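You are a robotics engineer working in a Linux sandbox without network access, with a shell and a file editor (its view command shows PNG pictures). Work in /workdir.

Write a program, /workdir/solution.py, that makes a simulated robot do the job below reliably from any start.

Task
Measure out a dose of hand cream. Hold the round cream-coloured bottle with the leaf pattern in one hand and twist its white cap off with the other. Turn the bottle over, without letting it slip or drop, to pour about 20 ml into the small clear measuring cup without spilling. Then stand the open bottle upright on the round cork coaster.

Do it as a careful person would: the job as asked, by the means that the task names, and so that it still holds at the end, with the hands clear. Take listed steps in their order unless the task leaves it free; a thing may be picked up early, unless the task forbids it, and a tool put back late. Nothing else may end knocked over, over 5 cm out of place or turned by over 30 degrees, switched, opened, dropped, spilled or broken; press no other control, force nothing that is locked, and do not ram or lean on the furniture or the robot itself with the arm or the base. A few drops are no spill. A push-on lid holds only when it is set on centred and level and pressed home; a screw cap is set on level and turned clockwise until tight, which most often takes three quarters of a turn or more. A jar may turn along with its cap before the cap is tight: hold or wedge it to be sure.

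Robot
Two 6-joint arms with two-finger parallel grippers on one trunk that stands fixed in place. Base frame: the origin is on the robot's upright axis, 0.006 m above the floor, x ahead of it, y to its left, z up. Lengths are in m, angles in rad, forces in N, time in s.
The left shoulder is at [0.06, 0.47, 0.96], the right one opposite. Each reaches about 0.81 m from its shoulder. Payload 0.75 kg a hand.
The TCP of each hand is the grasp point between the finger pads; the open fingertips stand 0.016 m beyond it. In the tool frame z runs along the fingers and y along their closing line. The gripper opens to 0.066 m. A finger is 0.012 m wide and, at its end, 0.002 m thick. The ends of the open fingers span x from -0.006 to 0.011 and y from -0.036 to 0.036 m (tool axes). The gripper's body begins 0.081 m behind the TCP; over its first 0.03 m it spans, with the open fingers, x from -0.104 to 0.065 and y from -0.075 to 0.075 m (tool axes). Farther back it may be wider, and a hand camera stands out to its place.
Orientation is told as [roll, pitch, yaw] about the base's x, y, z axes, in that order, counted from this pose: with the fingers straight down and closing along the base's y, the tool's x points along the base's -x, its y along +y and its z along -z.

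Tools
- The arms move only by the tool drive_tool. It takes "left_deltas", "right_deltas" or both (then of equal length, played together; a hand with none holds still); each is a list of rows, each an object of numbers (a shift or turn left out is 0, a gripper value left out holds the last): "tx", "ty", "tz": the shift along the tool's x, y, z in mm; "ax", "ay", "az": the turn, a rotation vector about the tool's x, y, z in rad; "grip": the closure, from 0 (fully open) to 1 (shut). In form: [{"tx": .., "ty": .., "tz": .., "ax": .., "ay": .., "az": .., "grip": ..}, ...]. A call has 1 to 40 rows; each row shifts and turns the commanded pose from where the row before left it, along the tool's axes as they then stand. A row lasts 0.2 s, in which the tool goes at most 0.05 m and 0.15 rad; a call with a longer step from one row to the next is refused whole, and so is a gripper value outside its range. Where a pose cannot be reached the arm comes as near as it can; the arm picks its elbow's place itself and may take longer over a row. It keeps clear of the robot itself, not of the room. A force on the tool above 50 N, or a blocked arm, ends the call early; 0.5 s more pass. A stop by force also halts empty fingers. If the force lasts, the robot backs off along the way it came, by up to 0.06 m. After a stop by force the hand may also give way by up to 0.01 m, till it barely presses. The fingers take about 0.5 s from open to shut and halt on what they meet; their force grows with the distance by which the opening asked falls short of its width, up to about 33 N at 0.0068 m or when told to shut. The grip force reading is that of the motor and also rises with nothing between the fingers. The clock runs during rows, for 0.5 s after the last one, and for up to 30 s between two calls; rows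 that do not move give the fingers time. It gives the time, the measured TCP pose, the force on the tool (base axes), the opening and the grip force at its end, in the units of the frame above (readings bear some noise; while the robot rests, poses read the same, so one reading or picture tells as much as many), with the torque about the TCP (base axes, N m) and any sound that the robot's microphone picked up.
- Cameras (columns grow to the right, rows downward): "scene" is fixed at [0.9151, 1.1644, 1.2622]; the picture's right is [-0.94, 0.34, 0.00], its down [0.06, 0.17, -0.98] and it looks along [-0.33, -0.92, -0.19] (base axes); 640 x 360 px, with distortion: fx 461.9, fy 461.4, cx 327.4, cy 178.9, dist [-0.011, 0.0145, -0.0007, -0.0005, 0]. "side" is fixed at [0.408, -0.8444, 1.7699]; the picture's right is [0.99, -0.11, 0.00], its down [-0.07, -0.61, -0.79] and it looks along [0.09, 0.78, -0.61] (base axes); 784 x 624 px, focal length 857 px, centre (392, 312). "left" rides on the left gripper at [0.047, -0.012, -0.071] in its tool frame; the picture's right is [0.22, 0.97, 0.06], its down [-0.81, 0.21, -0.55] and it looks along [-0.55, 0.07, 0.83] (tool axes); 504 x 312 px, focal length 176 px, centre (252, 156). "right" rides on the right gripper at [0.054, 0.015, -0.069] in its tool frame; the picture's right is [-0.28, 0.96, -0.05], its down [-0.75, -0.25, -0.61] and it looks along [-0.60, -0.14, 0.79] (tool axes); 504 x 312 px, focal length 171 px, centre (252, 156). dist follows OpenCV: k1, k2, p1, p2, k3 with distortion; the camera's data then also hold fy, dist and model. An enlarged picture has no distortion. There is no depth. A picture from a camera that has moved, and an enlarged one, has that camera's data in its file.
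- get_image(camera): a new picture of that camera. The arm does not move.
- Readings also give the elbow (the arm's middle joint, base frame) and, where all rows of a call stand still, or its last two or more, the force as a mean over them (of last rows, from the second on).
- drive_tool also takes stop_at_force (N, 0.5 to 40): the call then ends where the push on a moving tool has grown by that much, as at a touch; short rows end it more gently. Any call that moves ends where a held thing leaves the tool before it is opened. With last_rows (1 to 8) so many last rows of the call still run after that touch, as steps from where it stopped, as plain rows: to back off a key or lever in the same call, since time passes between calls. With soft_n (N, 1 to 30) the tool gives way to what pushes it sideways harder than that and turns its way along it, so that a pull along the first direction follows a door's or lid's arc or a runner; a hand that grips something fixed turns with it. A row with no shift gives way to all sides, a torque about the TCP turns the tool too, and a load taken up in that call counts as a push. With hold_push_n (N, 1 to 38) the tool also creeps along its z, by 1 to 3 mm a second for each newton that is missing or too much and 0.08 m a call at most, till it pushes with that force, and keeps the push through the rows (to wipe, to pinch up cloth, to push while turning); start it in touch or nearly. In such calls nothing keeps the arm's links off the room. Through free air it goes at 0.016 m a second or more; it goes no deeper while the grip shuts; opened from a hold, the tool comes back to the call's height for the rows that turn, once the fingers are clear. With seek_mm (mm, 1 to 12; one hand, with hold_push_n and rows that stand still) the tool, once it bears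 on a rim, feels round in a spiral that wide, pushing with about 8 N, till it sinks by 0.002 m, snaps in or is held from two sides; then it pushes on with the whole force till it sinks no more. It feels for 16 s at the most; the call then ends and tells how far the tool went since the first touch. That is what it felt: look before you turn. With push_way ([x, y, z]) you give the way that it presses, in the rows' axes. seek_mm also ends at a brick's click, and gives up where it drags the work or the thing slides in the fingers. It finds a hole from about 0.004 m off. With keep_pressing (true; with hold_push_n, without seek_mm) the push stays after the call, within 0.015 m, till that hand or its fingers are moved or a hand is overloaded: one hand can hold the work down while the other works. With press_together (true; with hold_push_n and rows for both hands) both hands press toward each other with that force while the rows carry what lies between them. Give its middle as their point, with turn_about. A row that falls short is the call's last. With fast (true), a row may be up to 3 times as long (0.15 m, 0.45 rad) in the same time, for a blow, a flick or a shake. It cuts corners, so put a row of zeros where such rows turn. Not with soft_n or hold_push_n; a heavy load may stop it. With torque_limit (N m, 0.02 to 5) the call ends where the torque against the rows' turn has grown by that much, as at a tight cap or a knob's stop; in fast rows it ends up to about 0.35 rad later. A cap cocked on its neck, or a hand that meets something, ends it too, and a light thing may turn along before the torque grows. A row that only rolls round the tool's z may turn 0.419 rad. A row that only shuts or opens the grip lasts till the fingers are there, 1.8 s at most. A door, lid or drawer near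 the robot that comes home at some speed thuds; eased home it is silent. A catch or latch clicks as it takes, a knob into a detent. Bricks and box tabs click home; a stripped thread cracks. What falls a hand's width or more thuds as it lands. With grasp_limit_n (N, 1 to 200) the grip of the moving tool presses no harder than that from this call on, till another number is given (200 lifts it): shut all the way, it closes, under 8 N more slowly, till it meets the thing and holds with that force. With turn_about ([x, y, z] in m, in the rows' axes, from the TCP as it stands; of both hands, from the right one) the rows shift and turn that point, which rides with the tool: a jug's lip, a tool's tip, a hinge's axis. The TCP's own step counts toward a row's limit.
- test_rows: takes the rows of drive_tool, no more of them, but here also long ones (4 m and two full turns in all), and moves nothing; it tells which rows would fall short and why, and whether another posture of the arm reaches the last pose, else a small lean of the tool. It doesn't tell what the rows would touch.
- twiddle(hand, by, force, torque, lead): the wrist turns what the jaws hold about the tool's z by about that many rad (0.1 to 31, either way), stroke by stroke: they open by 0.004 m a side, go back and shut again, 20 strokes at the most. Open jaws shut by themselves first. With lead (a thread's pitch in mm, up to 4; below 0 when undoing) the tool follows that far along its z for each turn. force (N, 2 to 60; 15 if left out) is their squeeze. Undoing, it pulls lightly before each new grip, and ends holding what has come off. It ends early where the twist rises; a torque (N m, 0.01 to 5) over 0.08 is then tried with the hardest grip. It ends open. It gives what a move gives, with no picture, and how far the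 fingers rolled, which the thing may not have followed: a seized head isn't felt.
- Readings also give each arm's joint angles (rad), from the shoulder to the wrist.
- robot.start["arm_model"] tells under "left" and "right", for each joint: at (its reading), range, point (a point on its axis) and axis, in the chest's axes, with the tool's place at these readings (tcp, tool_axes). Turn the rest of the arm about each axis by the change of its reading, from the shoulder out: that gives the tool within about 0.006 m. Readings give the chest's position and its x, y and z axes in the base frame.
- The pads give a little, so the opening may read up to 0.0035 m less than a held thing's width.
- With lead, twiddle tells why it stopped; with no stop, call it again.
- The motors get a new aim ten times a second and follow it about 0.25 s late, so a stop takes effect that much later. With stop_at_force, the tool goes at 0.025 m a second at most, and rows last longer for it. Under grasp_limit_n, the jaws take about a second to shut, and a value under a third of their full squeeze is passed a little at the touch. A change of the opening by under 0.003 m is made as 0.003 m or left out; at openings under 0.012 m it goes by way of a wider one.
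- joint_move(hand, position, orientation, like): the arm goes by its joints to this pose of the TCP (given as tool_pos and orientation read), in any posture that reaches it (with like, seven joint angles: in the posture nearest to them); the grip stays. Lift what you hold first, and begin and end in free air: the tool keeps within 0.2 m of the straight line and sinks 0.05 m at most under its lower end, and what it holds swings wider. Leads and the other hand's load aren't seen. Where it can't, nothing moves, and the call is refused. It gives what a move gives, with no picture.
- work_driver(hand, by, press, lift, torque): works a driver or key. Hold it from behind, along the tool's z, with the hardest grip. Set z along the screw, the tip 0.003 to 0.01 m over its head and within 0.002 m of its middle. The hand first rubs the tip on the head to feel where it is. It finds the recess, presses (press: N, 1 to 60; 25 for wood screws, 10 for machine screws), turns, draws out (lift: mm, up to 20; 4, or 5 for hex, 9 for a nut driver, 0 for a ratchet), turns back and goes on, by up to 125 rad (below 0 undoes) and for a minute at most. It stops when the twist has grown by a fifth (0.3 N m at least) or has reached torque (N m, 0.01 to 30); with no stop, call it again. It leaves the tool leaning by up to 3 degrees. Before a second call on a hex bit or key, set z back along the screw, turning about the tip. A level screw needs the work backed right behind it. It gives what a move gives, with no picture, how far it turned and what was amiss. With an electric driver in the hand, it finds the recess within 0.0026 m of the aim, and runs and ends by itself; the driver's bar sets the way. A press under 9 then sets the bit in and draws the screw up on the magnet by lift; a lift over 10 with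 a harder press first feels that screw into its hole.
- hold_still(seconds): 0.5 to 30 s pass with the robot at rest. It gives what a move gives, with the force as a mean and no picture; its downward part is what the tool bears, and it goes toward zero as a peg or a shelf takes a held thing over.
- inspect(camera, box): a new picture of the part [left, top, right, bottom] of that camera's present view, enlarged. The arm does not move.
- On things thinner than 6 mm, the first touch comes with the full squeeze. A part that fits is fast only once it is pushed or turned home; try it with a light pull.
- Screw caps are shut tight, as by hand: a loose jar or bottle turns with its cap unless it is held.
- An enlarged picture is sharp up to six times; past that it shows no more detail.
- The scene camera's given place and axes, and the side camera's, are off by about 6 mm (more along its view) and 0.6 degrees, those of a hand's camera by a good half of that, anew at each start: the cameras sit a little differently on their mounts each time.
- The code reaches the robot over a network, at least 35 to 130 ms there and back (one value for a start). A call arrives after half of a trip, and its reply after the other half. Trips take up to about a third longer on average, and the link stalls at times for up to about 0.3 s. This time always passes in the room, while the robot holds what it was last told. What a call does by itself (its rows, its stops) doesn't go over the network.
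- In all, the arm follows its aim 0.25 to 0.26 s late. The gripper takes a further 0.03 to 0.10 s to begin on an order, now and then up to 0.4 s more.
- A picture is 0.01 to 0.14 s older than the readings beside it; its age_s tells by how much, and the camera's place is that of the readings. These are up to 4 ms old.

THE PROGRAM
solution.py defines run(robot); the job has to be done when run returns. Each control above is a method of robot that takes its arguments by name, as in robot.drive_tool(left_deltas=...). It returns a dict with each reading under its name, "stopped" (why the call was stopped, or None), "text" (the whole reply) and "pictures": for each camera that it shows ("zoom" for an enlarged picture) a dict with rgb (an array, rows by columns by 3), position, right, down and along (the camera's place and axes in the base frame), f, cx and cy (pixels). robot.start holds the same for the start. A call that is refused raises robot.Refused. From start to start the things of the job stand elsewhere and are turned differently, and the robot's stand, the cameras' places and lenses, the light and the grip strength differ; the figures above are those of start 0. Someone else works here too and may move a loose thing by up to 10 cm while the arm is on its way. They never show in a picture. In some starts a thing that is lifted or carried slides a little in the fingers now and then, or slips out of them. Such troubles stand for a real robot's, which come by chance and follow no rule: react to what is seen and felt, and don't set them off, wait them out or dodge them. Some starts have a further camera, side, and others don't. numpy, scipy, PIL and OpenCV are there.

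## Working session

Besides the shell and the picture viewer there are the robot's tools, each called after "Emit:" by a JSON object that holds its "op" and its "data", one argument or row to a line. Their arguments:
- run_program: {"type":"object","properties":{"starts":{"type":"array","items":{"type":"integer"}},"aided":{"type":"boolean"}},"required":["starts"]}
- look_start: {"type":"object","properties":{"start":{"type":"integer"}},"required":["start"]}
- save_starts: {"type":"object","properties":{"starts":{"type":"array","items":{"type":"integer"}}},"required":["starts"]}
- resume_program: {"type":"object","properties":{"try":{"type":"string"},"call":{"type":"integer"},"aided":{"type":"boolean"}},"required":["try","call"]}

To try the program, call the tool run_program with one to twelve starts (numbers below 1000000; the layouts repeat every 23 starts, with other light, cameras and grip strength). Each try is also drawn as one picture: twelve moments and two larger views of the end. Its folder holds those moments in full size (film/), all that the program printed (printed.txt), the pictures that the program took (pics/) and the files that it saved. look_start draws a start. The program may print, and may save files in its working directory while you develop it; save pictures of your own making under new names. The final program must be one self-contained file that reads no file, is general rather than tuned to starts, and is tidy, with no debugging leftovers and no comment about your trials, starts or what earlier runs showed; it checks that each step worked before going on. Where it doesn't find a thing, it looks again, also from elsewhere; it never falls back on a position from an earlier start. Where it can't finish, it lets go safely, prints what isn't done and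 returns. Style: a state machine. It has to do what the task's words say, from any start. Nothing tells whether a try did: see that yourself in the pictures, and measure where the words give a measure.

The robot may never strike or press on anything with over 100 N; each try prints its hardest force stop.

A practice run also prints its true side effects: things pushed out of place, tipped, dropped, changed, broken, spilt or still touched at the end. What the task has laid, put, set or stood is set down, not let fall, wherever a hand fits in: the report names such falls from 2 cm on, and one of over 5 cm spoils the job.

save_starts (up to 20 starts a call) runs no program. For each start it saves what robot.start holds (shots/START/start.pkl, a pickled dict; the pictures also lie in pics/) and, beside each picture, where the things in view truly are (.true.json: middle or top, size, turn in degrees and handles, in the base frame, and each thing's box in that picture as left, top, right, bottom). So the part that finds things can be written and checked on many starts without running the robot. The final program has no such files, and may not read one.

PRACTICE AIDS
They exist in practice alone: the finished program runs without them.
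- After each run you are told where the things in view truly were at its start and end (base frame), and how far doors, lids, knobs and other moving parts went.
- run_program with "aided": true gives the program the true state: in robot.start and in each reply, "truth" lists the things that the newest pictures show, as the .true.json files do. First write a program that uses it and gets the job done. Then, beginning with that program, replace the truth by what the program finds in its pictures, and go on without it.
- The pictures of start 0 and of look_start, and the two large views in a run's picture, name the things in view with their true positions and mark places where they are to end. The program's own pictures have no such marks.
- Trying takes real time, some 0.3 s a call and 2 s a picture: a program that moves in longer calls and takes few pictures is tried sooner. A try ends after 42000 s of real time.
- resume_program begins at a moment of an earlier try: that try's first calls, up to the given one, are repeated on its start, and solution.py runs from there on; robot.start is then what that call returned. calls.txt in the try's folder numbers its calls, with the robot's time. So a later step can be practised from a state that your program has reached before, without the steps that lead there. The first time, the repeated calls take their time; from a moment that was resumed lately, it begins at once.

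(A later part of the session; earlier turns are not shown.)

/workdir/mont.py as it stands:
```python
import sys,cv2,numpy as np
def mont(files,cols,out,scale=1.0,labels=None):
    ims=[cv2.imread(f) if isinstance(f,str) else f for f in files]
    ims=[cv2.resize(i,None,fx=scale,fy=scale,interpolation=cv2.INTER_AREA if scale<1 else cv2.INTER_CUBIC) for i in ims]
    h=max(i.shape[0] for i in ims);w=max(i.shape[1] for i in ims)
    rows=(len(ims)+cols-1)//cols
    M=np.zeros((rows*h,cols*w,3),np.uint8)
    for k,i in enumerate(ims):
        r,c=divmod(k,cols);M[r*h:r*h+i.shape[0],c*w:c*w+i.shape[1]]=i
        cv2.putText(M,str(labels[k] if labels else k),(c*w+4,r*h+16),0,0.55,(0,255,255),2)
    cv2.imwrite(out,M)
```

```bash
cd /workdir && cat src/g_scene.py src/h_hands.py
```

```text
# ---------------------------------------------------------------------------- what stands where

class Board:
    """A map of the sideboard: where bare wood lies, and where something tall may stand."""
    CELL = 0.01

    def __init__(self, views, table, bottle):
        self.cells = grid(np.arange(0.3, 0.9, self.CELL), np.arange(-0.7, 0.7, self.CELL), table)
        wood = norm(self.cells - bottle) < CAPPED.radius + 0.015
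        low = (norm(self.cells - bottle) < 0.08) | (self.cells[..., 0] < 0.37)
        top = wood.copy()
        for view in views:
            seen = view.wooden(view.project(self.cells))
            wood |= seen
            low |= seen | view.wooden(view.project(self.cells + 0.07 * UP))
            # From ahead of the edge, the wooden front passes for more top; from above it cannot.
            ahead, aside, _ = np.moveaxis(view.eye - self.cells, -1, 0)
            top |= ndimage.binary_opening(seen & (ahead - 0.2 * np.abs(aside) > -0.03))
        x, y = self.cells[..., 0], self.cells[0, :, 1]
        edge = np.min(np.where(top, x, 1).min(0) + 0.2 * np.abs(y[:, None] - y), axis=1)
        bare = wood & (x >= edge)
        self.margin = ndimage.distance_transform_edt(np.pad(bare, 1))[1:-1, 1:-1] * self.CELL
        self.tall = self.cells[ndimage.binary_opening(~low)]

    def spots(self, margin, near):
        """Points with bare wood round them, the nearest to a given one first."""
        spots = self.cells[::2, ::2][self.margin[::2, ::2] >= margin]
        return spots[np.argsort(norm((spots - near)[:, :2]))]

    def clears(self, balls):
        """Whether some balls (x, y, z, radius) keep well away from whatever may be tall."""
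        balls = balls[balls[:, 2] - balls[:, 3] < self.cells[0, 0, 2] + 0.26]
        return (norm(balls[:, None, :2] - self.tall[:, :2]) - balls[:, 3:] > 0.04).all()


class Things:
    """Finds the bottle, the cup and the coaster, and keeps track of them and of the cap."""

    def __init__(self, rig):
        self.rig, self.world = rig, rig.world
        self.shapes = {"bottle": CAPPED, "cup": CUP, "coaster": COASTER, "cap": CAP}
        self.places = {}

    def foot(self, kind):
        return self.world.pose(self.places[kind])[0]

    def visible(self, kind):
        """A thing's shape, less what the bottle hides of it."""
        if kind == "bottle" or "bottle" not in self.places:
            return self.shapes[kind]
        return PartlyHidden(self.shapes[kind], self.world.pose(self.places["bottle"])[:2])

    def behind_bottle(self, eye, point):
        if "bottle" not in self.places:
            return False
        foot, axis, _ = self.world.pose(self.places["bottle"])
        return CAPPED.contains(np.linspace(point, eye, 200), foot, axis, 0.005).any()

    def find(self, kind, views):
        """Hunts for a standing thing in whole pictures, and checks each lead in an enlarged one."""
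        shape = self.shapes[kind]
        leads = [(score + 0.15 * (view.camera not in HANDS), foot, view)
                 for view in views for score, foot in view.hunt(shape, self.world.table)
                 if score > 0.3 and not self.behind_bottle(view.eye, foot + UP * shape.height / 2)]
        for _, foot, view in sorted(leads, key=lambda lead: -lead[0])[:4]:
            place = self.world.standing(foot, 0.1)
            match = self.rig.spot(view.camera, shape, place, within=0.02)
            if match.holds(0.75) and self.world.surprise(match, place) < 8:
                self.world.learn(match, place)
                self.places[kind] = place
                return True
        return False

    def observe(self, camera, kind):
        """Whether a camera shows a thing about where it is believed to be; follows small shifts."""
        place = self.places[kind]
        vague = self.world.doubt(camera, place)[0] > 0.008
        match = self.rig.spot(camera, self.visible(kind), place)
        if not match.holds(0.7 if vague else 0.5):
            return False
        if self.world.surprise(match, place) > 8:
            if match.share < 0.85 or vague:
                return False
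            place = self.loosen(kind)
        self.world.learn(match, place)
        return True

    def loosen(self, kind, spread=0.008):
        """Allows for a thing's having shifted a little."""
        old = self.places[kind]
        if old.hand:
            self.places[kind] = self.world.held(old.hand, *self.world.in_hand(old), spread, 15 * spread)
        else:
            self.places[kind] = self.world.standing(self.foot(kind), spread, old.raised)
        return self.places[kind]

    def confirm(self, kind, hand, looks=1):
        """Whether some camera, the given hand's first, still shows a thing at its place."""
        if self.places[kind].hand:
            self.loosen(kind, 0.003)
        seen = 0
        for camera in [hand, OTHER[hand]] + self.rig.fixed_cameras[::-1]:
            if seen < looks and camera != self.places[kind].hand:
                seen += self.observe(camera, kind)
        return seen > 0

    def gap(self, balls, kinds=("cup", "cap")):
        """The least distance between some balls (x, y, z, radius) and standing things."""
        gaps = [1.0]
        for kind in kinds:
            if kind in self.places and not self.places[kind].hand:
                shape, offsets = self.shapes[kind], balls[:, :3] - self.foot(kind)
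                outside = np.column_stack([norm(offsets[:, :2]) - shape.radius, offsets[:, 2] - shape.height])
                gaps.append(np.min(norm(np.maximum(outside, 0)) - balls[:, 3]))
        return min(gaps)


# ---------------------------------------------------------------------------- handling the bottle

FLAT = 8 * DEG  # the pitch of a grasp that leaves the cap free for the other hand
GRASP_PITCHES = (FLAT, 18 * DEG, 28 * DEG, 38 * DEG)
CENTRE = np.array([0.52, 0.0, 0.0])  # both arms reach here with ease

# Balls (x, y, z, radius in mm) that fill one side of a gripper and its wrist, in the tool's frame.
HALF_GRIPPER = np.array([(3, 34, 10, 7), (3, 37, -10, 11), (0, 42, -35, 15), (0, 50, -65, 22),
                         (0, 50, -100, 27), (38, 18, -95, 25), (-85, 15, -112, 35), (0, 0, -115, 42),
                         (0, 0, -160, 42), (0, 0, -205, 45), (0, 0, -270, 40)]) / 1000
GRIPPER = np.vstack([HALF_GRIPPER, HALF_GRIPPER * [1, -1, 1, 1]])


def planned_hold(pitch):
    """The bottle's foot and axis in the frame of a tool that has grasped it at a pitch."""
    axis = -np.array([np.cos(pitch), 0, np.sin(pitch)])
    return np.array([0.003, 0, 0.003]) - 0.085 * axis, axis


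class Hand:
    """One arm's ways of getting about, and of picking the bottle up and setting it down."""

    def __init__(self, name, rig, things):
        self.name, self.rig, self.things = name, rig, things
        self.world, self.arm = rig.world, rig.arms[name]
        self.pitch = None  # of the present grasp on the bottle

    def hold(self):
        return self.world.in_hand(self.things.places["bottle"])

    def balls(self, stance, hold=None):
        """Balls that fill the gripper at a stance, and the bottle if a hold is given."""
        balls = GRIPPER
        if hold:
            centres = hold[0] + np.outer([0.018, 0.05, 0.09, 0.125, 0.155], hold[1])
            balls = np.vstack([balls, np.column_stack([centres, [0.034, 0.034, 0.034, 0.024, 0.018]])])
        tcp, axes = self.rig.tool_at(self.name, stance)
        return np.column_stack([tcp + balls[:, :3] @ axes.T, balls[:, 3]])

    def swept(self, start, end):
        """Balls that fill the gripper's straight way between two stances."""
        return np.vstack([self.balls(stance) for stance in np.linspace(start, end, 12)])

    def reaches(self, stance):
        """Whether a stance is in reach with room for corrections."""
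        return all(self.arm.reaches(stance + np.r_[more * self.arm.heading(stance) + 0.03 * UP, 0, 0])
                   for more in (-0.01, 0.008))

    def upright(self, hold, foot):
        """The stance at which a held bottle is upright with its foot at a point."""
        return self.rig.stance_for(self.name, (hold[0], foot, hold[1], UP), np.arcsin(-hold[1][2]), 0)

    def backed(self, stance, distance):
        """A stance drawn back along the fingers, as far as the arm can fold."""
        distance = min(distance, max(self.arm.distance(stance) - 0.3, 0) / max(np.cos(stance[3]), 0.01))
        return stance - np.r_[distance * self.rig.tool_at(self.name, stance)[1][:, 2], 0, 0]

    def serves(self, pitch, foot, room=0.01):
        """Whether a grasp at a pitch can take a bottle from a point, or stand it there."""
        if not 0.35 < self.arm.distance(foot) < 0.82:
            return False
        stance = self.upright(planned_hold(pitch), foot)
        return self.reaches(stance) and self.things.gap(self.swept(stance, self.backed(stance, 0.06))) > room

    def travel(self, stance):
        """Goes to a stance, by way of a greater height if a thing is near the straight way."""
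        start, hold = self.arm.stance(), self.hold() if self.arm.loaded else None

        def gap(s):
            return self.things.gap(self.balls(s, hold), ("bottle", "cup", "cap"))

        room = min(0.035, gap(start), gap(stance)) - 0.002
        for level in self.world.table + np.array([0, 0.14, 0.17, 0.2, 0.25, 0.3]):
            way = [np.r_[s[:2], max(s[2], level), s[3:]] for s in (start, stance)]
            if min(map(gap, np.linspace(*way, 16))) > room:
                break
        for point in way:
            if min(norm(point - start), norm(point - stance)) > 0.004:
                self.rig.go(self.name, point)
        self.rig.go(self.name, stance)

    def lookout(self, point, out=0.3, up=0.3, pitch=60, roll=0):
        """A stance high over the sideboard, facing a point."""
        return np.r_[self.arm.shoulder + self.arm.heading(point) * out + UP * up, pitch * DEG, roll * DEG]

    def watch(self, point):
        """Goes out of the other hand's way, with the camera on a point."""
        stance = self.lookout(point)
        if norm(stance - self.arm.stance()) > 0.06:
            self.travel(stance)
        if not self.arm.sure:
            self.rig.jump(self.name, stance)

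    def stand_by(self):
        """Holds the bottle upright, out of the other hand's way."""
        foot = self.arm.shoulder + 0.4 * self.arm.heading(self.arm.stance())
        self.travel(self.upright(self.hold(), np.r_[foot[:2], self.world.table + 0.12]))

    def withdraw(self):
        """Opens the fingers and draws them back from whatever is between them."""
        self.arm.loaded = False
        self.rig.grip(self.name, 0)
        self.rig.go(self.name, self.backed(self.arm.stance(), 0.06), speed=0.05)

    def pick_up(self, pitch):
        rig, things, name = self.rig, self.things, self.name
        foot, axis = planned_hold(pitch)

        def goal(back):
            return foot + [0, 0, back] + 0.085 * axis, things.foot("bottle") + 0.085 * UP, axis, UP

        def look():
            if not things.confirm("bottle", name):
                raise Moved("bottle")

        self.travel(self.backed(rig.stance_for(name, goal(0), pitch, 0), 0.12) + [0, 0, 0.04, 18 * DEG, 0])
        look()
        for back in (0.055, 0.032, 0.016, 0):
            rig.go(name, rig.stance_for(name, goal(back), pitch, 0), speed=0.06)
            if back > 0.03:
                look()
            rig.settle(name, goal(back), 0.003 if 0 < back < 0.04 else 0.005, tries=2)
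        tcp, axes, _ = self.world.tool(name)
        gripped, axis = (goal(0)[1] - tcp) @ axes * [1, 0, 1], UP @ axes
        if not 0.048 < rig.grip(name, 1) < 0.063:
            raise Moved("bottle")
        things.places["bottle"] = self.world.held(name, gripped - 0.085 * axis, axis, 0.003, 0.04)
        self.arm.loaded, self.pitch = True, pitch
        rig.go(name, self.arm.stance() + [0, 0, 0.035, 0, 0], speed=0.05)

    def hover(self, spot):
        self.travel(self.upright(self.hold(), spot + 0.035 * UP))

    def set_down(self, spot):
        """Lowers the bottle from over a spot till it stands, and lets go."""
        rig, things, name = self.rig, self.things, self.name
        foot, axis = self.hold()
        rig.settle(name, (foot, spot + 0.022 * UP, axis, UP), 0.006)
        rig.settle(name, (foot, spot + 0.008 * UP, axis, UP), 0.005, tries=2)
        heights = [things.foot("bottle")[2]]
        while len(heights) < 3 or heights[-3] - heights[-1] > 0.004:
            if heights[-1] < spot[2] - 0.025:
                raise Trouble("nothing bears the bottle")
            rig.move(name, self.arm.aim - [0, 0, 0.006, 0, 0], speed=0.02)
            heights.append(things.foot("bottle")[2])
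        things.places["bottle"] = self.world.standing(things.foot("bottle"), 0.004, spot[2] - self.world.table)
        self.withdraw()
        self.watch(spot)
```

```bash
cd /workdir && cat src/i_cap.py src/j_pour.py
```

```text
# ---------------------------------------------------------------------------- the cap

class Uncapper:
    """Twists the cap off with one hand while the other holds the bottle, and puts it down."""
    CAP_MIDDLE = 0.162
    LEAN, STROKE = 28 * DEG, 165 * DEG
    AJAR = 0.25
    # Where the hands may meet: ahead, towards the turning hand's side, and over the sideboard.
    MEETINGS = ((0.44, 0.04, 0.19), (0.42, 0.06, 0.19), (0.4, 0.02, 0.19), (0.415, 0.065, 0.235),
                (0.37, 0.02, 0.235))

    def __init__(self, holder, turner, board):
        self.holder, self.turner, self.board = holder, turner, board
        self.rig, self.world, self.things = holder.rig, holder.world, holder.things

    def present(self):
        """Holds the bottle between the arms, leaning towards the turning hand."""
        holder, turner = self.holder, self.turner
        foot, axis = hold = holder.hold()
        for x, y, height in self.MEETINGS:
            target = np.array([x, SIDE[turner.name] * y, self.world.table + height])
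            leaning = UP * np.cos(self.LEAN) - turner.arm.heading(target) * np.sin(self.LEAN)
            goal = foot + axis * self.CAP_MIDDLE, target, axis, leaning
            stance = self.rig.stance_for(holder.name, goal, FLAT, 0)
            twist = turner.swept(*(np.r_[target, np.pi / 2 - self.LEAN, roll] for roll in (-np.pi, np.pi)))
            if self.things.gap(holder.balls(stance, hold)) > 0.02 and self.board.clears(twist):
                break
        holder.travel(stance)
        self.rig.settle(holder.name, goal, 0.01, tries=2)
        self.things.confirm("bottle", turner.name, looks=2)

    def goal(self, back):
        foot, axis, _ = self.world.pose(self.things.places["bottle"])
        return np.array([0, 0, back]), foot + axis * self.CAP_MIDDLE, UP, -axis

    def stance(self, back, roll):
        return self.rig.stance_for(self.turner.name, self.goal(back), np.pi / 2 - self.LEAN, roll)

    def lift(self):
        """How far the turning hand is above the cap's seat."""
        point, seat, _, down = self.goal(0)
        return (seat - self.rig.point(self.turner.name, point)) @ down

    def seize(self):
        """Shuts the fingers on the cap. Returns their opening."""
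        rig, name = self.rig, self.turner.name
        rig.grip(name, 0)
        seen = 0
        for back, roll in ((0.085, 0), (0.075, self.STROKE / 2), (0.06, self.STROKE)):
            rig.go(name, self.stance(back, roll))
            seen += self.things.observe(name, "bottle")
        if not seen:
            self.things.loosen("bottle")
            raise Trouble("the bottle does not sit in the hand as it did")
        rig.grip(name, self.AJAR)
        for back in (0.035, 0.02, 0.008):
            rig.go(name, self.stance(back, self.STROKE), speed=0.04)
            rig.settle(name, self.goal(back), 0.003)
        return rig.grip(name, 1)

    def twist_off(self):
        """Returns whether the cap is in the fingers, rather than gone from the neck already."""
        rig, name, arm = self.rig, self.turner.name, self.turner.arm
        for _ in range(4):
            width = self.seize()
            if 0.0245 < width < 0.035:
                seated = self.lift()
                rig.move(name, self.turner.backed(arm.aim, 0.006) - [0, 0, 0, 0, 2 * self.STROKE])
                for _ in range(3):
                    rig.move(name, arm.aim_for(self.turner.backed(arm.stance(), 0.015)), speed=0.04)
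                    if self.lift() - seated > 0.022 and arm.width > 0.02:
                        return True
            rig.grip(name, self.AJAR)
            rig.go(name, self.stance(0.085, arm.stance()[4]), speed=0.05)
            if 0.018 < width <= 0.0245:
                return False
        raise Trouble("the cap does not come off")

    def parking(self):
        """A bare spot for the cap, and the steepest pitch at which the turning hand reaches it."""
        turner, holder, things, board = self.turner, self.holder, self.things, self.board
        in_the_way = holder.balls(holder.arm.stance(), holder.hold() if holder.arm.loaded else None)
        for spot in board.spots(0.04, np.array([0.45, 0.16 * SIDE[turner.name], 0])):
            stances = [np.r_[spot + 0.02 * UP, pitch * DEG, 0] for pitch in range(85, 55, -5)]
            stance = next((s for s in stances if turner.reaches(s + [0, 0, 0.04, 0, 0])), None)
            if stance is None or norm(spot - things.foot("cup")) < 0.21 or norm(spot - things.foot("coaster")) < 0.11:
                continue
            swept = turner.swept(turner.arm.stance(), stance)
            apart = norm(swept[:, None, :3] - in_the_way[:, :3]) - swept[:, 3:] - in_the_way[:, 3]
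            if apart.min() > 0.04 and board.clears(swept) and things.gap(swept, ("bottle", "cup")) > 0.03:
                return spot, stance[3]
        raise Trouble("there is no bare spot for the cap")

    def put_down(self):
        rig, turner = self.rig, self.turner
        spot, pitch = self.parking()

        def goal(height):
            return np.array([0, 0, 0.017]), spot + UP * (height + 0.015 * np.cos(pitch)), None, None

        turner.travel(rig.stance_for(turner.name, goal(0.05), pitch, 0))
        rig.settle(turner.name, goal(0.014), 0.006, tries=2)
        rig.settle(turner.name, goal(0), 0.004, tries=2)
        rig.grip(turner.name, self.AJAR)
        rig.go(turner.name, turner.backed(turner.arm.stance(), 0.05), speed=0.06)
        self.things.places["cap"] = self.world.standing(spot, 0.01)
        rig.grip(turner.name, 0)


# ---------------------------------------------------------------------------- pouring

DOSE_ML = 20.0


class Pourer:
    """Rolls the bottle over about its mouth, watching the level with the same hand's camera."""
    SAFE_TILT, FIRST_TILT, LAST_TILT = 58 * DEG, 94 * DEG, 150 * DEG

    def __init__(self, hand):
        self.hand, self.name = hand, hand.name
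        self.rig, self.world, self.things = hand.rig, hand.world, hand.things
        for self.pitch in np.array([20, 15, 10]) * DEG:
            stances = self.peeking(), self.stance(self.SAFE_TILT), self.stance(120 * DEG)
            self.in_reach = all(map(hand.reaches, stances))
            if self.in_reach:
                break

    def hold(self):
        return self.hand.hold() if self.hand.arm.loaded and self.hand.pitch == FLAT else planned_hold(FLAT)

    def goal(self, tilt):
        """The mouth over the cup, high enough for the bottle's foot and for a view of the level."""
        foot, axis = self.hold()
        height = max(0.108, OPENED.height * np.cos(tilt) + 0.06)
        return foot + axis * OPENED.height, self.things.foot("cup") + UP * height, None, None

    def stance(self, tilt):
        goal, axis = self.goal(tilt), self.hold()[1]

        def axes(pitch, roll):
            return self.rig.tool_at(self.name, np.r_[goal[1], pitch, roll])[1]

        pitch = 2 * self.pitch + np.arcsin(axes(self.pitch, 0)[2, 2])
        rolls = -SIDE[self.name] * np.arange(30, 171, 20) * DEG
        roll = np.interp(tilt, [angle(axes(pitch, roll) @ axis, UP) for roll in rolls], rolls)
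        return self.rig.stance_for(self.name, goal, pitch, roll)

    def peeking(self):
        """The stance at which the camera looks down into the cup, past the half-tilted bottle."""
        eye, axes = self.world.mounts[self.name]
        sight = eye + 0.19 * axes @ unit(np.array([0.9 * SIDE[self.name], -0.3, 1]))
        goal = sight, self.things.foot("cup") + UP * CUP.height / 2, None, None
        return self.rig.stance_for(self.name, goal, self.pitch + 10 * DEG, -SIDE[self.name] * 50 * DEG)

    def gauge(self):
        """The cup as the camera now shows it, the amount in it, and how much of its wall cream covers."""
        cup, bottle = self.things.foot("cup"), self.world.pose(self.things.places["bottle"])[:2]
        shape = PartlyHidden(CUP, bottle, lowest=0.03)
        points = CUP.outline(self.rig.lens(self.name).eye, cup + 0.005 * UP, UP)[0]
        view = self.rig.zoom(self.name, np.vstack([points[points[:, 2] > cup[2] + 0.03], cup + 0.1 * UP]), 0.005)
        if view is None:
            raise Moved("cup")
        match = view.fit(shape, *view.search(shape, cup, UP, 0.008), 0.01)
        if not match.holds(0.4):
            return None, None, 0.0
        return (match, *Gauge(view, match.foot, bottle).read(view, self.pale))

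    @cached_property
    def pale(self):
        """The redness of the bottle's plain shoulder in this hand's camera."""
        view = self.rig.view(self.name)
        foot, axis, _ = self.world.pose(self.things.places["bottle"])
        shoulder = view.project(foot + np.outer(np.linspace(0.11, 0.15, 30), axis))
        return np.median(view.sample(view.tints, shoulder)[:, 0])

    def measure(self):
        self.hand.travel(self.peeking())
        if not self.things.confirm("cup", self.name):
            raise Moved("cup")
        return self.gauge()[1]

    def pour(self):
        rig, name = self.rig, self.name
        self.hand.travel(self.stance(self.SAFE_TILT))
        self.things.confirm("bottle", OTHER[name], looks=3)
        if not self.things.confirm("cup", name):
            raise Moved("cup")
        rig.settle(name, self.goal(self.SAFE_TILT), 0.006, tries=2)
        try:
            self.let_flow()
        finally:
            self.cut_off()

    def cut_off(self):
        """Rolls the bottle back briskly, and lets the last of the cream drop from its lip."""
        arm = self.hand.arm
        tilt = angle(self.world.pose(self.things.places["bottle"])[1], UP)
        tilts = np.linspace(tilt, self.SAFE_TILT, int(abs(tilt - self.SAFE_TILT) / 0.33) + 2)
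        lag = arm.aim - self.stance(tilt) + [0, 0, 0.022, 0, 0]
        way = [self.stance(tilt) + lag for tilt in tilts[1:]]
        self.rig.drive(self.name, way + way[-1:] * 3, fast=True)

    def let_flow(self):
        """Tilts on till cream runs, and returns when what is still to come will make up the dose."""
        rig, name = self.rig, self.name
        tilt, readings, unseen, running = self.FIRST_TILT, [], 0, False
        rig.go(name, self.stance(tilt), spin=0.7)
        while tilt < self.LAST_TILT:
            match, amount, covered = self.gauge()
            unseen = 0 if match else unseen + 1
            if unseen > 2:
                raise Moved("cup")
            if unseen:
                continue
            if not running:
                running, changed = covered > 0.045, rig.time
            rate = 0.0
            if amount is not None:
                readings = [r for r in readings if r[0] > rig.time - 1.6] + [(rig.time, amount)]
                rate = np.polyfit(*np.transpose(readings), 1)[0] if rig.time - readings[0][0] > 0.5 else 5.0
                if amount + 1.5 + 0.7 * np.clip(rate, 0, 10) >= DOSE_ML:
                    return
            if not running or (rate < 2 and rig.time - changed > 1.3):
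                tilt += 3 * DEG
                rig.go(name, self.stance(tilt), spin=0.4)
                changed = rig.time
        raise Trouble("too little cream comes out")
```

```bash
cd /workdir && cat src/k_job.py; cat dbg.py dev_full.py
```

```text
# ---------------------------------------------------------------------------- the state machine

class Job:
    """Each state does a step, checks it and returns the next state."""
    KINDS = ("bottle", "cup", "coaster")
    MOST_SETBACKS = 6

    def __init__(self, robot):
        self.rig = Rig(robot)
        self.things = Things(self.rig)
        self.hands = {name: Hand(name, self.rig, self.things) for name in HANDS}
        self.board = None
        self.uncapper = None  # set while the cap is in a hand
        self.opened = self.poured = self.stood = False
        self.pours = 0

    def run(self, state=None):
        state, setbacks = state or self.start, 0
        while state:
            try:
                state = state()
            except (Trouble, self.rig.robot.Refused) as trouble:
                print(f"{state.__name__}: {trouble!r}")
                setbacks += 1
                if state == self.give_up:
                    return
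                state = self.recover if setbacks <= self.MOST_SETBACKS else self.give_up

    @property
    def holder(self):
        return next((hand for hand in self.hands.values() if hand.arm.loaded), None)

    def free_hands(self):
        busy = self.holder, self.uncapper and self.uncapper.turner
        return [hand for hand in self.hands.values() if hand not in busy]

    def search(self):
        """Finds the things whose places are not known, looking from one vantage after another."""
        for aside, out, roll in ((0, 0.3, 0), (0.3, 0.3, 0), (-0.3, 0.3, 0), (0.15, 0.42, 100), (-0.15, 0.42, 100)):
            missing = [kind for kind in self.KINDS if kind not in self.things.places]
            if not missing:
                return
            for hand in self.free_hands():
                pitch = 30 if roll else 60
                hand.travel(hand.lookout(CENTRE + [0.1, aside, 0], out, 0.3, pitch, SIDE[hand.name] * roll))
            cameras = self.rig.fixed_cameras + [hand.name for hand in self.free_hands()]
            views = [self.rig.view(camera) for camera in cameras]
            if all([self.things.find(kind, views) for kind in missing]):
                return
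        raise Trouble("not found: " + ", ".join(set(self.KINDS) - set(self.things.places)))

    def useful_grasps(self):
        """The hands and pitches of grasp with which the next step can be done, the best first."""
        cup, coaster = self.things.foot("cup"), self.things.foot("coaster")
        if self.poured:
            hands = sorted(self.hands.values(), key=lambda hand: hand.arm.distance(coaster))
            return [(hand, pitch) for pitch in GRASP_PITCHES for hand in hands if hand.serves(pitch, coaster)]
        bottle = np.r_[self.things.foot("bottle")[:2], cup[2]]
        hands = sorted(self.hands.values(), key=lambda hand: (
            hand.arm.distance(cup) - hand.serves(FLAT, bottle) - hand.serves(FLAT, coaster)))
        return [(hand, FLAT) for hand in hands if Pourer(hand).in_reach]

    # The states

    def start(self):
        for hand in self.hands.values():
            self.rig.jump(hand.name, hand.lookout(CENTRE + [0.1, 0, 0]))
            if hand.arm.width < 0.06:
                self.rig.grip(hand.name, 0)
            self.rig.calibrate_fingers(hand.name)
        return self.survey

    def survey(self):
        """Finds the things, and calibrates the arms by looking at them from several stances."""
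        rig, things = self.rig, self.things
        self.search()
        views = []

        def look(camera):
            views.append(rig.view(camera))
            return sum(things.observe(camera, kind) for kind in self.KINDS)

        for camera in rig.fixed_cameras:
            look(camera)
        middle = np.mean([things.foot(kind) for kind in self.KINDS], 0)
        for name, hand in self.hands.items():
            seen = look(name)
            for stance in (hand.lookout(middle, 0.42, 0.24, 30, SIDE[name] * 100),
                           hand.lookout(CENTRE, 0.58, 0.25, 30, SIDE[name] * 165),
                           hand.lookout(things.foot("bottle"), 0.32, 0.23, 50)):
                hand.travel(stance)
                seen += look(name)
            if seen < 3:
                raise Trouble(f"the {name} hand's camera does not find the things")
        for view in views:
            view.eye, view.axes, _ = rig.world.camera(view.camera, view.moment)
        self.board = Board(views, rig.world.table, things.foot("bottle"))
        return self.decide

    def decide(self):
        if not self.board:
            return self.survey
        if self.uncapper:
            return self.park_cap
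        if not self.holder:
            return self.pick_up
        if (self.holder, self.holder.pitch) not in self.useful_grasps():
            return self.hand_over
        return self.stand if self.poured else self.pour if self.opened else self.uncap

    def pick_up(self):
        foot = self.things.foot("bottle")
        others = [(hand, pitch) for pitch in GRASP_PITCHES for hand in self.hands.values()]
        for hand, pitch in self.useful_grasps() + others:
            if hand.serves(pitch, foot):
                self.hands[OTHER[hand.name]].watch(foot)
                hand.pick_up(pitch)
                return self.decide
        raise Trouble("no hand can get at the bottle")

    def hand_over(self):
        """Stands the bottle where it can be taken in the way that the next step needs."""
        holder, things, grasps = self.holder, self.things, self.useful_grasps()

        def suits(hand, pitch, spot):
            return (0.42 < hand.arm.distance(spot) < 0.74 and hand.serves(pitch, spot, 0.025)
                    and self.board.clears(hand.swept(hand.lookout(spot), hand.upright(planned_hold(pitch), spot))))

        for spot in self.board.spots(0.045, CENTRE):
            if (min(norm(spot - things.foot(kind)) for kind in things.places if kind != "bottle") > 0.1
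                    and suits(holder, holder.pitch, spot) and any(suits(*grasp, spot) for grasp in grasps)):
                holder.hover(spot)
                things.confirm("bottle", OTHER[holder.name], looks=2)
                holder.set_down(np.r_[spot[:2], self.rig.world.table])
                return self.decide
        raise Trouble("there is no way to get the bottle to where it is needed")

    def uncap(self):
        uncapper = Uncapper(self.holder, self.hands[OTHER[self.holder.name]], self.board)
        uncapper.turner.watch(CENTRE)
        uncapper.present()
        if uncapper.twist_off():
            self.uncapper = uncapper
        self.opened, self.things.shapes["bottle"] = True, OPENED
        self.rig.go(uncapper.turner.name, uncapper.turner.backed(uncapper.turner.arm.stance(), 0.08))
        return self.decide

    def park_cap(self):
        self.uncapper.turner.watch(CENTRE)
        if self.holder:
            self.holder.stand_by()
        if self.uncapper.turner.arm.width > 0.01:
            self.uncapper.put_down()
        self.uncapper = None
        return self.decide

    def pour(self):
        pourer = Pourer(self.holder)
        self.hands[OTHER[pourer.name]].watch(self.things.foot("cup"))
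        amount = pourer.measure()
        while (amount or 0) < DOSE_ML - 3:
            if self.pours == 4:
                raise Trouble("the dose falls short")
            self.pours += 1
            pourer.pour()
            amount = pourer.measure()
        print(f"The cup holds {amount:.1f} ml.")
        self.poured = True
        return self.decide

    def stand(self):
        holder, things = self.holder, self.things
        watcher = OTHER[holder.name]
        self.hands[watcher].watch(things.foot("coaster"))
        if not things.confirm("coaster", watcher):
            raise Moved("coaster")
        holder.hover(things.foot("coaster"))
        things.confirm("bottle", watcher, looks=2)
        if not things.confirm("coaster", watcher, looks=2):
            raise Moved("coaster")
        holder.set_down(things.foot("coaster") + UP * COASTER.height)
        return self.check

    def check(self):
        for kind in ("bottle", "coaster"):
            if not self.things.confirm(kind, "left", looks=2):
                raise Moved(kind)
        self.stood = norm((self.things.foot("bottle") - self.things.foot("coaster"))[:2]) < 0.015
        return None if self.stood else self.decide

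    def recover(self):
        """Gets empty hands clear, and finds anew whatever is not where it was."""
        if self.holder and self.holder.arm.width < 0.04:
            self.holder.arm.loaded = False
            del self.things.places["bottle"]
        for hand in self.free_hands():
            if hand.arm.distance(hand.arm.stance()) > 0.33 or hand.arm.width < 0.06:
                hand.withdraw()
            hand.watch(CENTRE)
        for kind in self.KINDS:
            place = self.things.places.get(kind)
            if place and not place.hand and not self.things.confirm(kind, "left"):
                del self.things.places[kind]
        self.search()
        return self.check if self.poured and not self.holder else self.decide

    def give_up(self):
        steps = {"taking the cap off": self.opened, "pouring the dose": self.poured,
                 "standing the bottle on the coaster": self.stood}
        print("Not done: " + ", ".join(step for step, done in steps.items() if not done) + ".")
        return None


def run(robot):
    Job(robot).run()
"""development-only hooks: logging, overlays, checkpoints"""
import pickle,os,time,numpy as np,cv2
np.set_printoptions(precision=4,suppress=True,linewidth=220)
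S=dict(n=0,truth={},last=None)
NM={'bottle':'hand cream bottle','cup':'measuring cup','coaster':'cork coaster'}
def install(g,verbose=True):
    Rig,View,World=g['Rig'],g['View'],g['World']
    os.makedirs('dbg',exist_ok=True)
    call=Rig.call
    def call2(self,control,**k):
        t0=time.time();r=call(self,control,**k);S['n']+=1;S['last']=r
        with open('wall.txt','a') as f: print(S['n'],control,self.time,'%.1f'%(time.time()-t0),file=f)
        if r.get('truth'): S['truth']={t['name']:t for t in r['truth']}
        if control in('drive_tool','joint_move','twiddle','hold_still'):
            with open('joints.txt','a') as f:
                for h,a in self.arms.items():
                    if h+'_deltas' in k: print(S['n'],int(h=='right'),int(a.loaded),*a.joints_at(a.aim).round(4),*a.joints.round(4),*a.force,file=f)
        if r['stopped']: print(f"[{S['n']}] STOPPED",control,r['stopped'])
        for l in r['text'].split('\n'):
            if any(w in l for w in('short','sound','heard','microphone')): print(f"[{S['n']}] TEXT",l)
        return r
    Rig.call=call2
    spot=Rig.spot
    def spot2(self,camera,shape,place,*a,**k):
        d=self.world.doubt(camera,place);f=self.world.pose(place)[0]
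        m=spot(self,camera,shape,place,*a,**k)
        if m.view is None: print('   spot',camera,shape.kind,'out of view');return m
        s=self.world.surprise(m,place) if m.evidence is not None else -1
        print(f"   [{S['n']}] spot {camera} {shape.kind} share {m.share:.2f} seen {m.seen:.2f} surprise {s:.1f} doubt {d[0]*1e3:.1f} moved",((m.foot-f)*1e3).round(1))
        overlay(m,f'{m.seen:.2f} s{s:.1f}');return m
    Rig.spot=spot2
def overlay(m,txt=''):
    im=m.view.rgb[...,::-1].copy()
    for u in m.view.contour(m.shape,m.foot,m.axis)[1]:
        if np.abs(u).max()<5000: cv2.circle(im,tuple(np.round(u*8).astype(int)),7,(0,255,0),-1,cv2.LINE_AA,3)
    cv2.putText(im,txt,(4,im.shape[0]-6),0,.6,(0,255,255),2)
    cv2.imwrite(f"dbg/{S['n']:03d}_{m.view.camera}_{m.shape.kind}.jpg",im)
def show(rig,h,tag=''):
    a=rig.arms[h];e=a.stance()-a.aim
    print(f"[{S['n']}] {tag} t={rig.time} {h} aim",a.aim[:3],np.degrees(a.aim[3:]).round(1),'lag',(e[:3]*1e3).round(1),np.degrees(e[3:]).round(1),'F',a.force,'T',S['last'].get(h+'_wrist_torque'),'w',a.width,S['last'].get(h+'_gripper_force'),'q',a.joints[3:].round(2))
def truth(rig,h=None):
    for n in('hand cream bottle','lid'):
        t=S['truth'].get(n)
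        if t:
            e=''
            if h: p,R,_=rig.world.tool(h);e=(R.T@(np.array(t['centre'])-p)*1e3).round(1)
            if not h or np.abs(e).max()<100:print('      ',n[-6:],*[f'{k}={v}' for k,v in t.items() if k not in('size','box','name')],'in tool',e)
def checkpoint(obj,rig,name):
    r=rig.robot;rig.robot=None;pickle.dump((obj,S['n']),open(name+'.pkl','wb'));rig.robot=r;print('CHECKPOINT',name,'call',S['n'])
def restore(path):
    obj,S['n']=pickle.load(open(path,'rb'));return obj

def thing_errors(job):
    out=[]
    for k,p in job.things.places.items():
        t=S['truth'].get(NM.get(k,'lid'))
        if t:
            f,a,_=job.rig.world.pose(p);c=f+a*{'bottle':.0838,'cup':.0273,'coaster':.0024,'cap':.008}[k]
            out.append(f"{k} {c.round(3)} true-est {((np.array(t['centre'])-c)*1e3).round(0)} tilt {t.get('tilt',0)}/{np.degrees(np.arccos(min(1,a[2]))):.0f}")
    return ' | '.join(out)
def install_job(g):
    install(g);Job,Rig,Things,Pourer=g['Job'],g['Rig'],g['Things'],g['Pourer'];T0=time.time()
    def wrap(name):
        fn=getattr(Job,name)
        def w(self):
            print(f"=== {name} call {S['n']} t={self.rig.time} wall {time.time()-T0:.0f}",thing_errors(self),flush=True);S['job']=self
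            if name!='start':r=self.rig.robot;self.rig.robot=None;pickle.dump((self,S['n']),open(f"ck{S['n']}_{name}.pkl",'wb'));self.rig.robot=r
            return fn(self)
        w.__name__=name;setattr(Job,name,w)
    for n in 'start survey pick_up hand_over uncap park_cap pour stand check recover give_up'.split():wrap(n)
    settle=Rig.settle
    def settle2(self,hand,*a,**k):
        n=S['n'];m=settle(self,hand,*a,**k);print(f"   [{S['n']}] settle {hand} {S['n']-n} moves miss",(m*1e3).round(1));return m
    Rig.settle=settle2
    grip=Rig.grip
    def grip2(self,hand,c,**k):
        truth(self,hand);w=grip(self,hand,c,**k);print(f"   [{S['n']}] grip {hand} {c} -> {w}");truth(self,hand);return w
    Rig.grip=grip2
    zoom=Rig.zoom
    def zoom2(self,*a):
        v=S['view']=zoom(self,*a);S['age']=v and S['last']['pictures']['zoom'].get('age_s');return v
    Rig.zoom=zoom2
    gauge=Pourer.gauge
    def gauge2(self,*a,**k):
        r=gauge(self,*a,**k);f,ax,_=self.world.pose(self.things.places['bottle']);c=r[0].foot if r[0] else self.things.foot('cup')
        print(f"   [{S['n']}] gauge t={self.rig.time} tilt {np.degrees(np.arccos(ax[2])):.1f} mouth",((f+ax*.167-c)*1e3).round(0),'seen %.2f'%(r[0].seen if r[0] else 0),'ml',r[1] and round(float(r[1]),1),'covered %.2f'%r[2],f'wall {time.time()-T0:.0f}',flush=True)
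        v=S['view'];S.setdefault('gauges',[]).append((S['n'],self.rig.time,v.rgb,v.eye,v.axes,v.f,v.centre,c,f,ax,r[1],self.pale,S['age']));pickle.dump(S['gauges'],open('gauges.pkl','wb')) if ax[2]>0 else 0
        return r
    Pourer.gauge=gauge2
def finish(job):
    print('=== end',S['n'],job.rig.time,thing_errors(job))
    pickle.dump(S.get('gauges',[]),open('gauges.pkl','wb'))
    if job.board is not None:
        b=job.board;im=np.zeros(b.margin.shape+(3,),'u1');im[...,1]=np.minimum(b.margin*3000+60*(b.margin>0),255)
        for c in b.tall:im[int(round((c[0]-.3)/.01)),int(round((c[1]+.7)/.01)),2]=255
        cv2.imwrite('board.png',cv2.resize(im[::-1,::-1],None,fx=4,fy=4,interpolation=0))
import sys; sys.path.insert(0,'/workdir')
import core,dbg
from core import *
dbg.install_job(vars(core))
def run(robot):
    job=Job(robot)
    try: job.run()
    finally: dbg.finish(job);print(' '*3000)
```

```bash
cd /workdir && cat gl.py gv.py dev_exp.py t24.py; python3 gl.py 019 | cut -c1-1500
```

```text
import sys,glob,re
for d in sorted(glob.glob('runs/'+sys.argv[1]+'*')):
    T={int(l.split()[0]):l.split()[1] for l in open(d+'/calls.txt') if l[0].isdigit()};print('\n##',d[5:]);last=None
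    for l in open(d+'/printed.txt'):
        m=re.match(r'\s+\[(\d+)\] gauge t=\S+ tilt (\S+) .*seen (\S+) ml (\S+) covered (\S+)',l)
        if m:
            t=float(m[2])
            if last is None or abs(t-last)>.9:print(f' |{t:.0f}°',end='')
            last=t;print(f" {T.get(int(m[1]),'?')[-4:]}:{'UNSEEN' if m[3]=='0.00' else 'c'+m[5][1:] if m[4]=='None' else m[4]}",end='')
        elif re.search(r'HOLDS|holds|^[a-z_]+:|STOP|TEXT|Not done',l):print('\n  ',l.strip()[:150],end='')
import pickle,sys,glob,cv2,numpy as np,core
from core import *
from mont import mont
def views(d):
    for g in pickle.load(open(glob.glob('runs/'+d+'/gauges.pkl')[0],'rb')):
        n,t,rgb,eye,axes,f,c,cup,foot,ax,ml,pale,age=g[:13]
        yield n,View(dict(rgb=rgb,f=f,cx=c[0]+.5,cy=c[1]+.5),eye,axes),cup,(foot,ax),ml,pale,age
def draw(v,cup,b,ml):
    G=Gauge(v,cup,b);im=v.rgb[...,::-1].copy()
    for m,col in((ml,(0,255,0)),(20,(255,128,0))):
        if m:
            k=min(np.searchsorted(G.MILLILITRES,m),len(G.pixels)-1)
            for u,o in zip(G.pixels[k][::2],G.open[k][::2]):
                if o:cv2.circle(im,tuple(np.round(u*8).astype(int)),8,col,-1,cv2.LINE_AA,3)
    return im
if __name__=='__main__':
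    ims=[];lab=[]
    for a in sys.argv[2:]:
        d,ix=a.split(':');V=list(views(d))
        for i in ix.split(','):
            n,v,cup,b,ml,pale,age=V[int(i)];ims.append(cv2.resize(draw(v,cup,b,ml),(420,260),interpolation=cv2.INTER_AREA));lab.append(f"{d[9:]} {n} {ml and round(ml,1)}")
    mont(ims,int(sys.argv[1]),'v/a.png',labels=lab)
import sys; sys.path.insert(0,'/workdir')
import core,dbg,os
from core import *
dbg.install_job(vars(core))
START=int(os.getcwd().split('start')[-1])
BACK={11:100,16:95,19:104,5:90,12:100,7:108}.get(START,100)
def let_flow(self):
    rig,name=self.rig,self.name
    tilt=106*DEG
    rig.go(name,self.stance(tilt),spin=0.7)
    while self.gauge()[2]<0.045 and tilt<120*DEG:
        tilt+=2*DEG;rig.go(name,self.stance(tilt),spin=0.4)
    arm=self.hand.arm
    rig.drive(name,[arm.aim+self.stance(BACK*DEG)-self.stance(tilt)],fast=True)
    for k in range(16):
        a=self.gauge()[1]
        if (a or 0)>16:break
        time.sleep(.12)
Pourer.let_flow=let_flow
def pour(self):
    pourer=Pourer(self.holder)
    self.hands[OTHER[pourer.name]].watch(self.things.foot("cup"))
    pourer.measure();pourer.pour();print('HOLDS',pourer.measure());self.poured=True;self.pourer=pourer.name
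    return self.decide
Job.pour=pour
def empty(job):
    rig,T=job.rig,job.things;h=job.hands[job.pourer];n=h.name
    def goal(b):return np.array([0,0,b+.002]),T.foot('cup')+.04*UP,None,None
    for pitch in (38,34,30):
        pitch*=DEG
        if h.arm.reaches(rig.stance_for(n,goal(0),pitch,0),.01):break
    h.travel(rig.stance_for(n,goal(.08),pitch,0));T.confirm('cup',n)
    for b in (.03,0):rig.go(n,rig.stance_for(n,goal(b),pitch,0),speed=.06);rig.settle(n,goal(b),.004,2)
    rig.grip(n,1,grasp_limit_n=10);rig.grip(n,1)
    s=h.backed(h.arm.aim,.1)+[0,0,.04,0,0];rig.move(n,s)
    s=s+[0,0,.04,-pitch-15*DEG,-SIDE[n]*170*DEG];rig.move(n,s,.3,1.6,fast=True)
    for k in range(2):
        rig.drive(n,[s+[0,0,.03,0,0],s]*2,fast=True);rig.view(n)
def run(robot):
    job=Job(robot)
    try:
        job.run()
        if job.stood:empty(job)
    finally: dbg.finish(job);print(' '*3000)
from gv import *
for d in sorted(glob.glob('runs/'+sys.argv[1]+'*/gauges.pkl')):
    d=d.split('/')[1];o=[]
    for n,v,cup,b,ml,pale,age in views(d):
        try:a,c=Gauge(v,cup,b).read(v);s=(f'{a:.1f}' if a else '')+(f'({ml-a:+.1f})' if ml and abs(ml-a)>.5 else '')+f'c{c*100:.0f}'
        except Trouble:s='X'
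        if not o or o[-1]!=s:o.append(s)
    print(d[9:],*o)

## 019_start11
 |50° 61.9:c.02 |107° 68.8:c.02 |108° 69.8:c.02 |110° 70.7:c.02 |112° 72.0:c.02 |114° 72.9:c.11 |100° 73.9:c.01 74.2:c.01 74.4:c.01 74.7:c.01 75.0:c.01 75.2:c.01 75.5:c.01 75.8:c.01 76.1:c.01 76.3:c.01 76.6:c.01 76.9:c.01 77.1:c.01 77.4:c.01 77.7:c.01 78.0:c.01 |50° 81.7:c.02
   HOLDS None
## 019_start12
 |51° 21.5:c.09 |106° 28.1:c.16 |100° 29.0:c.19 29.2:c.19 29.4:c.18 29.6:c.18 29.8:c.18 30.1:c.18 30.3:c.17 30.5:c.19 30.7:c.18 30.9:c.18 31.1:c.18 31.3:c.18 31.6:c.18 31.8:c.18 32.0:c.18 32.2:c.16 |51° 35.7:c.08
   HOLDS None
## 019_start16
 |51° 33.9:c.00 |106° 40.0:c.00 |108° 41.0:c.00 |110° 41.9:c.00 |112° 42.8:c.00 |114° 43.8:c.00 |116° 44.7:c.00 |118° 45.6:c.06
   pour: Refused('row 1 steps farther than a row can; nothing moved')
   [130] TEXT right hand out of reach, approached as far as the arm can: row 2 (row 2: the arm can't take that pose from this posture; short by 0.01 m an
   pour: Trouble('out of reach') |49° 51.5:10.1
   [137] TEXT right hand out of reach, approached as far as the arm can: row 3 (row 3: the arm can't take that pose from this posture; short by 0.014 m a
   pour: Trouble('out of reach') 54.8:10.5 |107° 61.3:9.8 |97° 62.4:UNSEEN 62.6:UNSEEN 62.8:UNSEEN 63.1:UNSEEN 63.3:UNSEEN 63.5:UNSEEN 63.8:UNSEEN 64.0:UNSEEN 64.3:UNSEEN 64.5:UNSEEN 64.8:UNSEEN 65.0:UNSEEN 65.2:UNSEEN 65.5:UNSEEN 65.7:UNSEEN 65.9:UNSEEN |49° 69.6:10.5
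   HOLDS 10.49403153000921
## 019_start19
 |53° 36.0:c.00 |106° 41.3:c.00 |108° 42.5:c.00 |110° 43.6:c.00 |112° 44.6:c.00 |114° 46.0:c.15 |104° 47.2:14.7 47.5:15.7 47.8:16.5 |53° 51.6:19.1
   HOLDS 19.080183803184315
## 019_start5
 |53° 27.4:c.00 |106° 33.2:c.00 |108° 34.0:c.00 |110° 35.0:c.09 |91° 36.1:c.00 36.3:c.00 36.5:c.00 36.7:c.00 36.9:c.00 37.2:c.00 37.4:c.00 37.6:c.00 37.8:c.00 38.0:c.00 38.3:c.00 38.5:c.00 38.7:c.00 38.9:c.00 39.2:c.00 39.4:c.00 |53° 42.7:c.04
   HOLDS None
## 019_start7
 |52° 20.2:c.00 |106° 24.7:c.00 |108° 26.1:c.00 |110° 27.0:c.00 |112° 27.8:c.00 |114° 28.7:c.00 |116° 29.6:c.13 |108° 30.7:13.2 30.9:14.1 31.1:14.9 31.3:15.8 31.5:16.2 |51° 35.2:19.3
   HOLDS 19.313669004122353
   [160] TEXT right hand out of reach, approached as far as the arm can: row 4 (row 4: the arm can't take that pose from this posture; short by 0.001 m a
```

```bash
cd /workdir && python3 gl.py 018 | sed 's/|9[0-9]°[^|]*//g; s/|10[0-6]°[^|]*//g' | cut -c1-600; ls runs | tail -32 | tr '\n' ' '; ls runs/018_start2/*.pkl; grep -h "ml" runs/01[0-7]*/printed.txt | wc -l
```

```text
## 018_start11

   park_cap: Trouble('there is no bare spot for the cap')
   park_cap: Trouble('there is no bare spot for the cap')
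   park_cap: Trouble('there is no bare spot for the cap')
   park_cap: Trouble('there is no bare spot for the cap')
   park_cap: Trouble('there is no bare spot for the cap')
   park_cap: Trouble('there is no bare spot for the cap')
   park_cap: Trouble('there is no bare spot for the cap')
   Not done: pouring the dose, standing the bottle on the coaster.
## 018_start13
 |49° 18.7:c.04 |109° 27.7:c.02 |112° 28.6:c.01 |115° 29.5:c.20 29.6:c.21 29.7:3.6 29.8:5.8 29.9:8.9 30.0:10.5 30.1:11.9 30.2:12.5 30.3:13.8 30.4:14.3 30.5:15.4 |50° 33.9:23.7
   The cup holds 23.7 ml.
## 018_start18
 |48° 29.2:c.00 |109° 38.5:c.00 |112° 39.4:c.00 |116° 40.3:c.11 40.4:c.18 40.5:c.13 40.6:c.12 40.7:c.21 40.8:c.26 40.9:4.9 41.0:7.6 41.1:8.8 41.2:9.8 41.3:11.2 41.4:11.7 41.5:12.7 41.6:13.7 41.7:15.5 |48° 45.6:23.6
   The cup holds 23.6 ml.
## 018_start2
 |48° 39.2:c.05 |109° 50.8:c.02 |112° 52.0:c.02 |115° 53.0:c.10 53.2:c.06 53.3:c.09 53.5:c.20 53.6:c.09 53.8:c.14 54.0:2.0 54.2:4.8 54.3:6.6 54.5:7.7 54.6:9.3 54.8:11.0 55.0:11.6 55.1:12.9 55.3:14.0 55.5:15.0 55.6:15.6 |49° 59.7:21.7
   The cup holds 21.7 ml.
## 018_start6
 |44° 32.2:c.00 |109° 42.5:c.00 |112° 43.6:c.00 |115° 44.6:c.05 44.8:c.04 45.0:c.10 45.1:c.13 45.3:5.4 45.4:8.1 45.6:10.2 45.8:11.4 45.9:13.5 46.1:14.7 46.2:15.7 |45° 50.3:24.2
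   The cup holds 24.2 ml.
## 018_start9
 |49° 21.9:c.01 |109° 30.8:c.00 |112° 31.7:c.00 |116° 32.6:c.21 32.7:c.13 32.8:c.07 32.9:c.11 33.0:c.12 33.1:c.07 33.2:c.08 33.3:c.20 33.4:c.19 33.5:c.25 33.8:6.2 33.9:7.7 34.0:7.9 34.1:8.9 34.2:10.2 34.3:10.8 34.4:12.0 34.5:12.8 34.6:13.0 34.7:13.6 34.8:14.1 34.9:15.3 |50° 38.6:22.9
   The cup holds 22.9 ml.
006_start1 006_start12 006_start14 006_start22 007_start1 007_start12 008_start1 009_start1 010_start1 011_start1 012_start1 013_start1 014_start1 015_start1 016_start0 016_start20 017_start13 017_start2 017_start6 017_start9 018_start11 018_start13 018_start18 018_start2 018_start6 018_start9 019_start11 019_start12 019_start16 019_start19 019_start5 019_start7 runs/018_start2/ck147_stand.pkl
runs/018_start2/ck161_check.pkl
runs/018_start2/ck57_pick_up.pkl
runs/018_start2/ck69_uncap.pkl
runs/018_start2/ck6_survey.pkl
runs/018_start2/ck91_park_cap.pkl
runs/018_start2/ck99_pour.pkl
runs/018_start2/gauges.pkl
79
```

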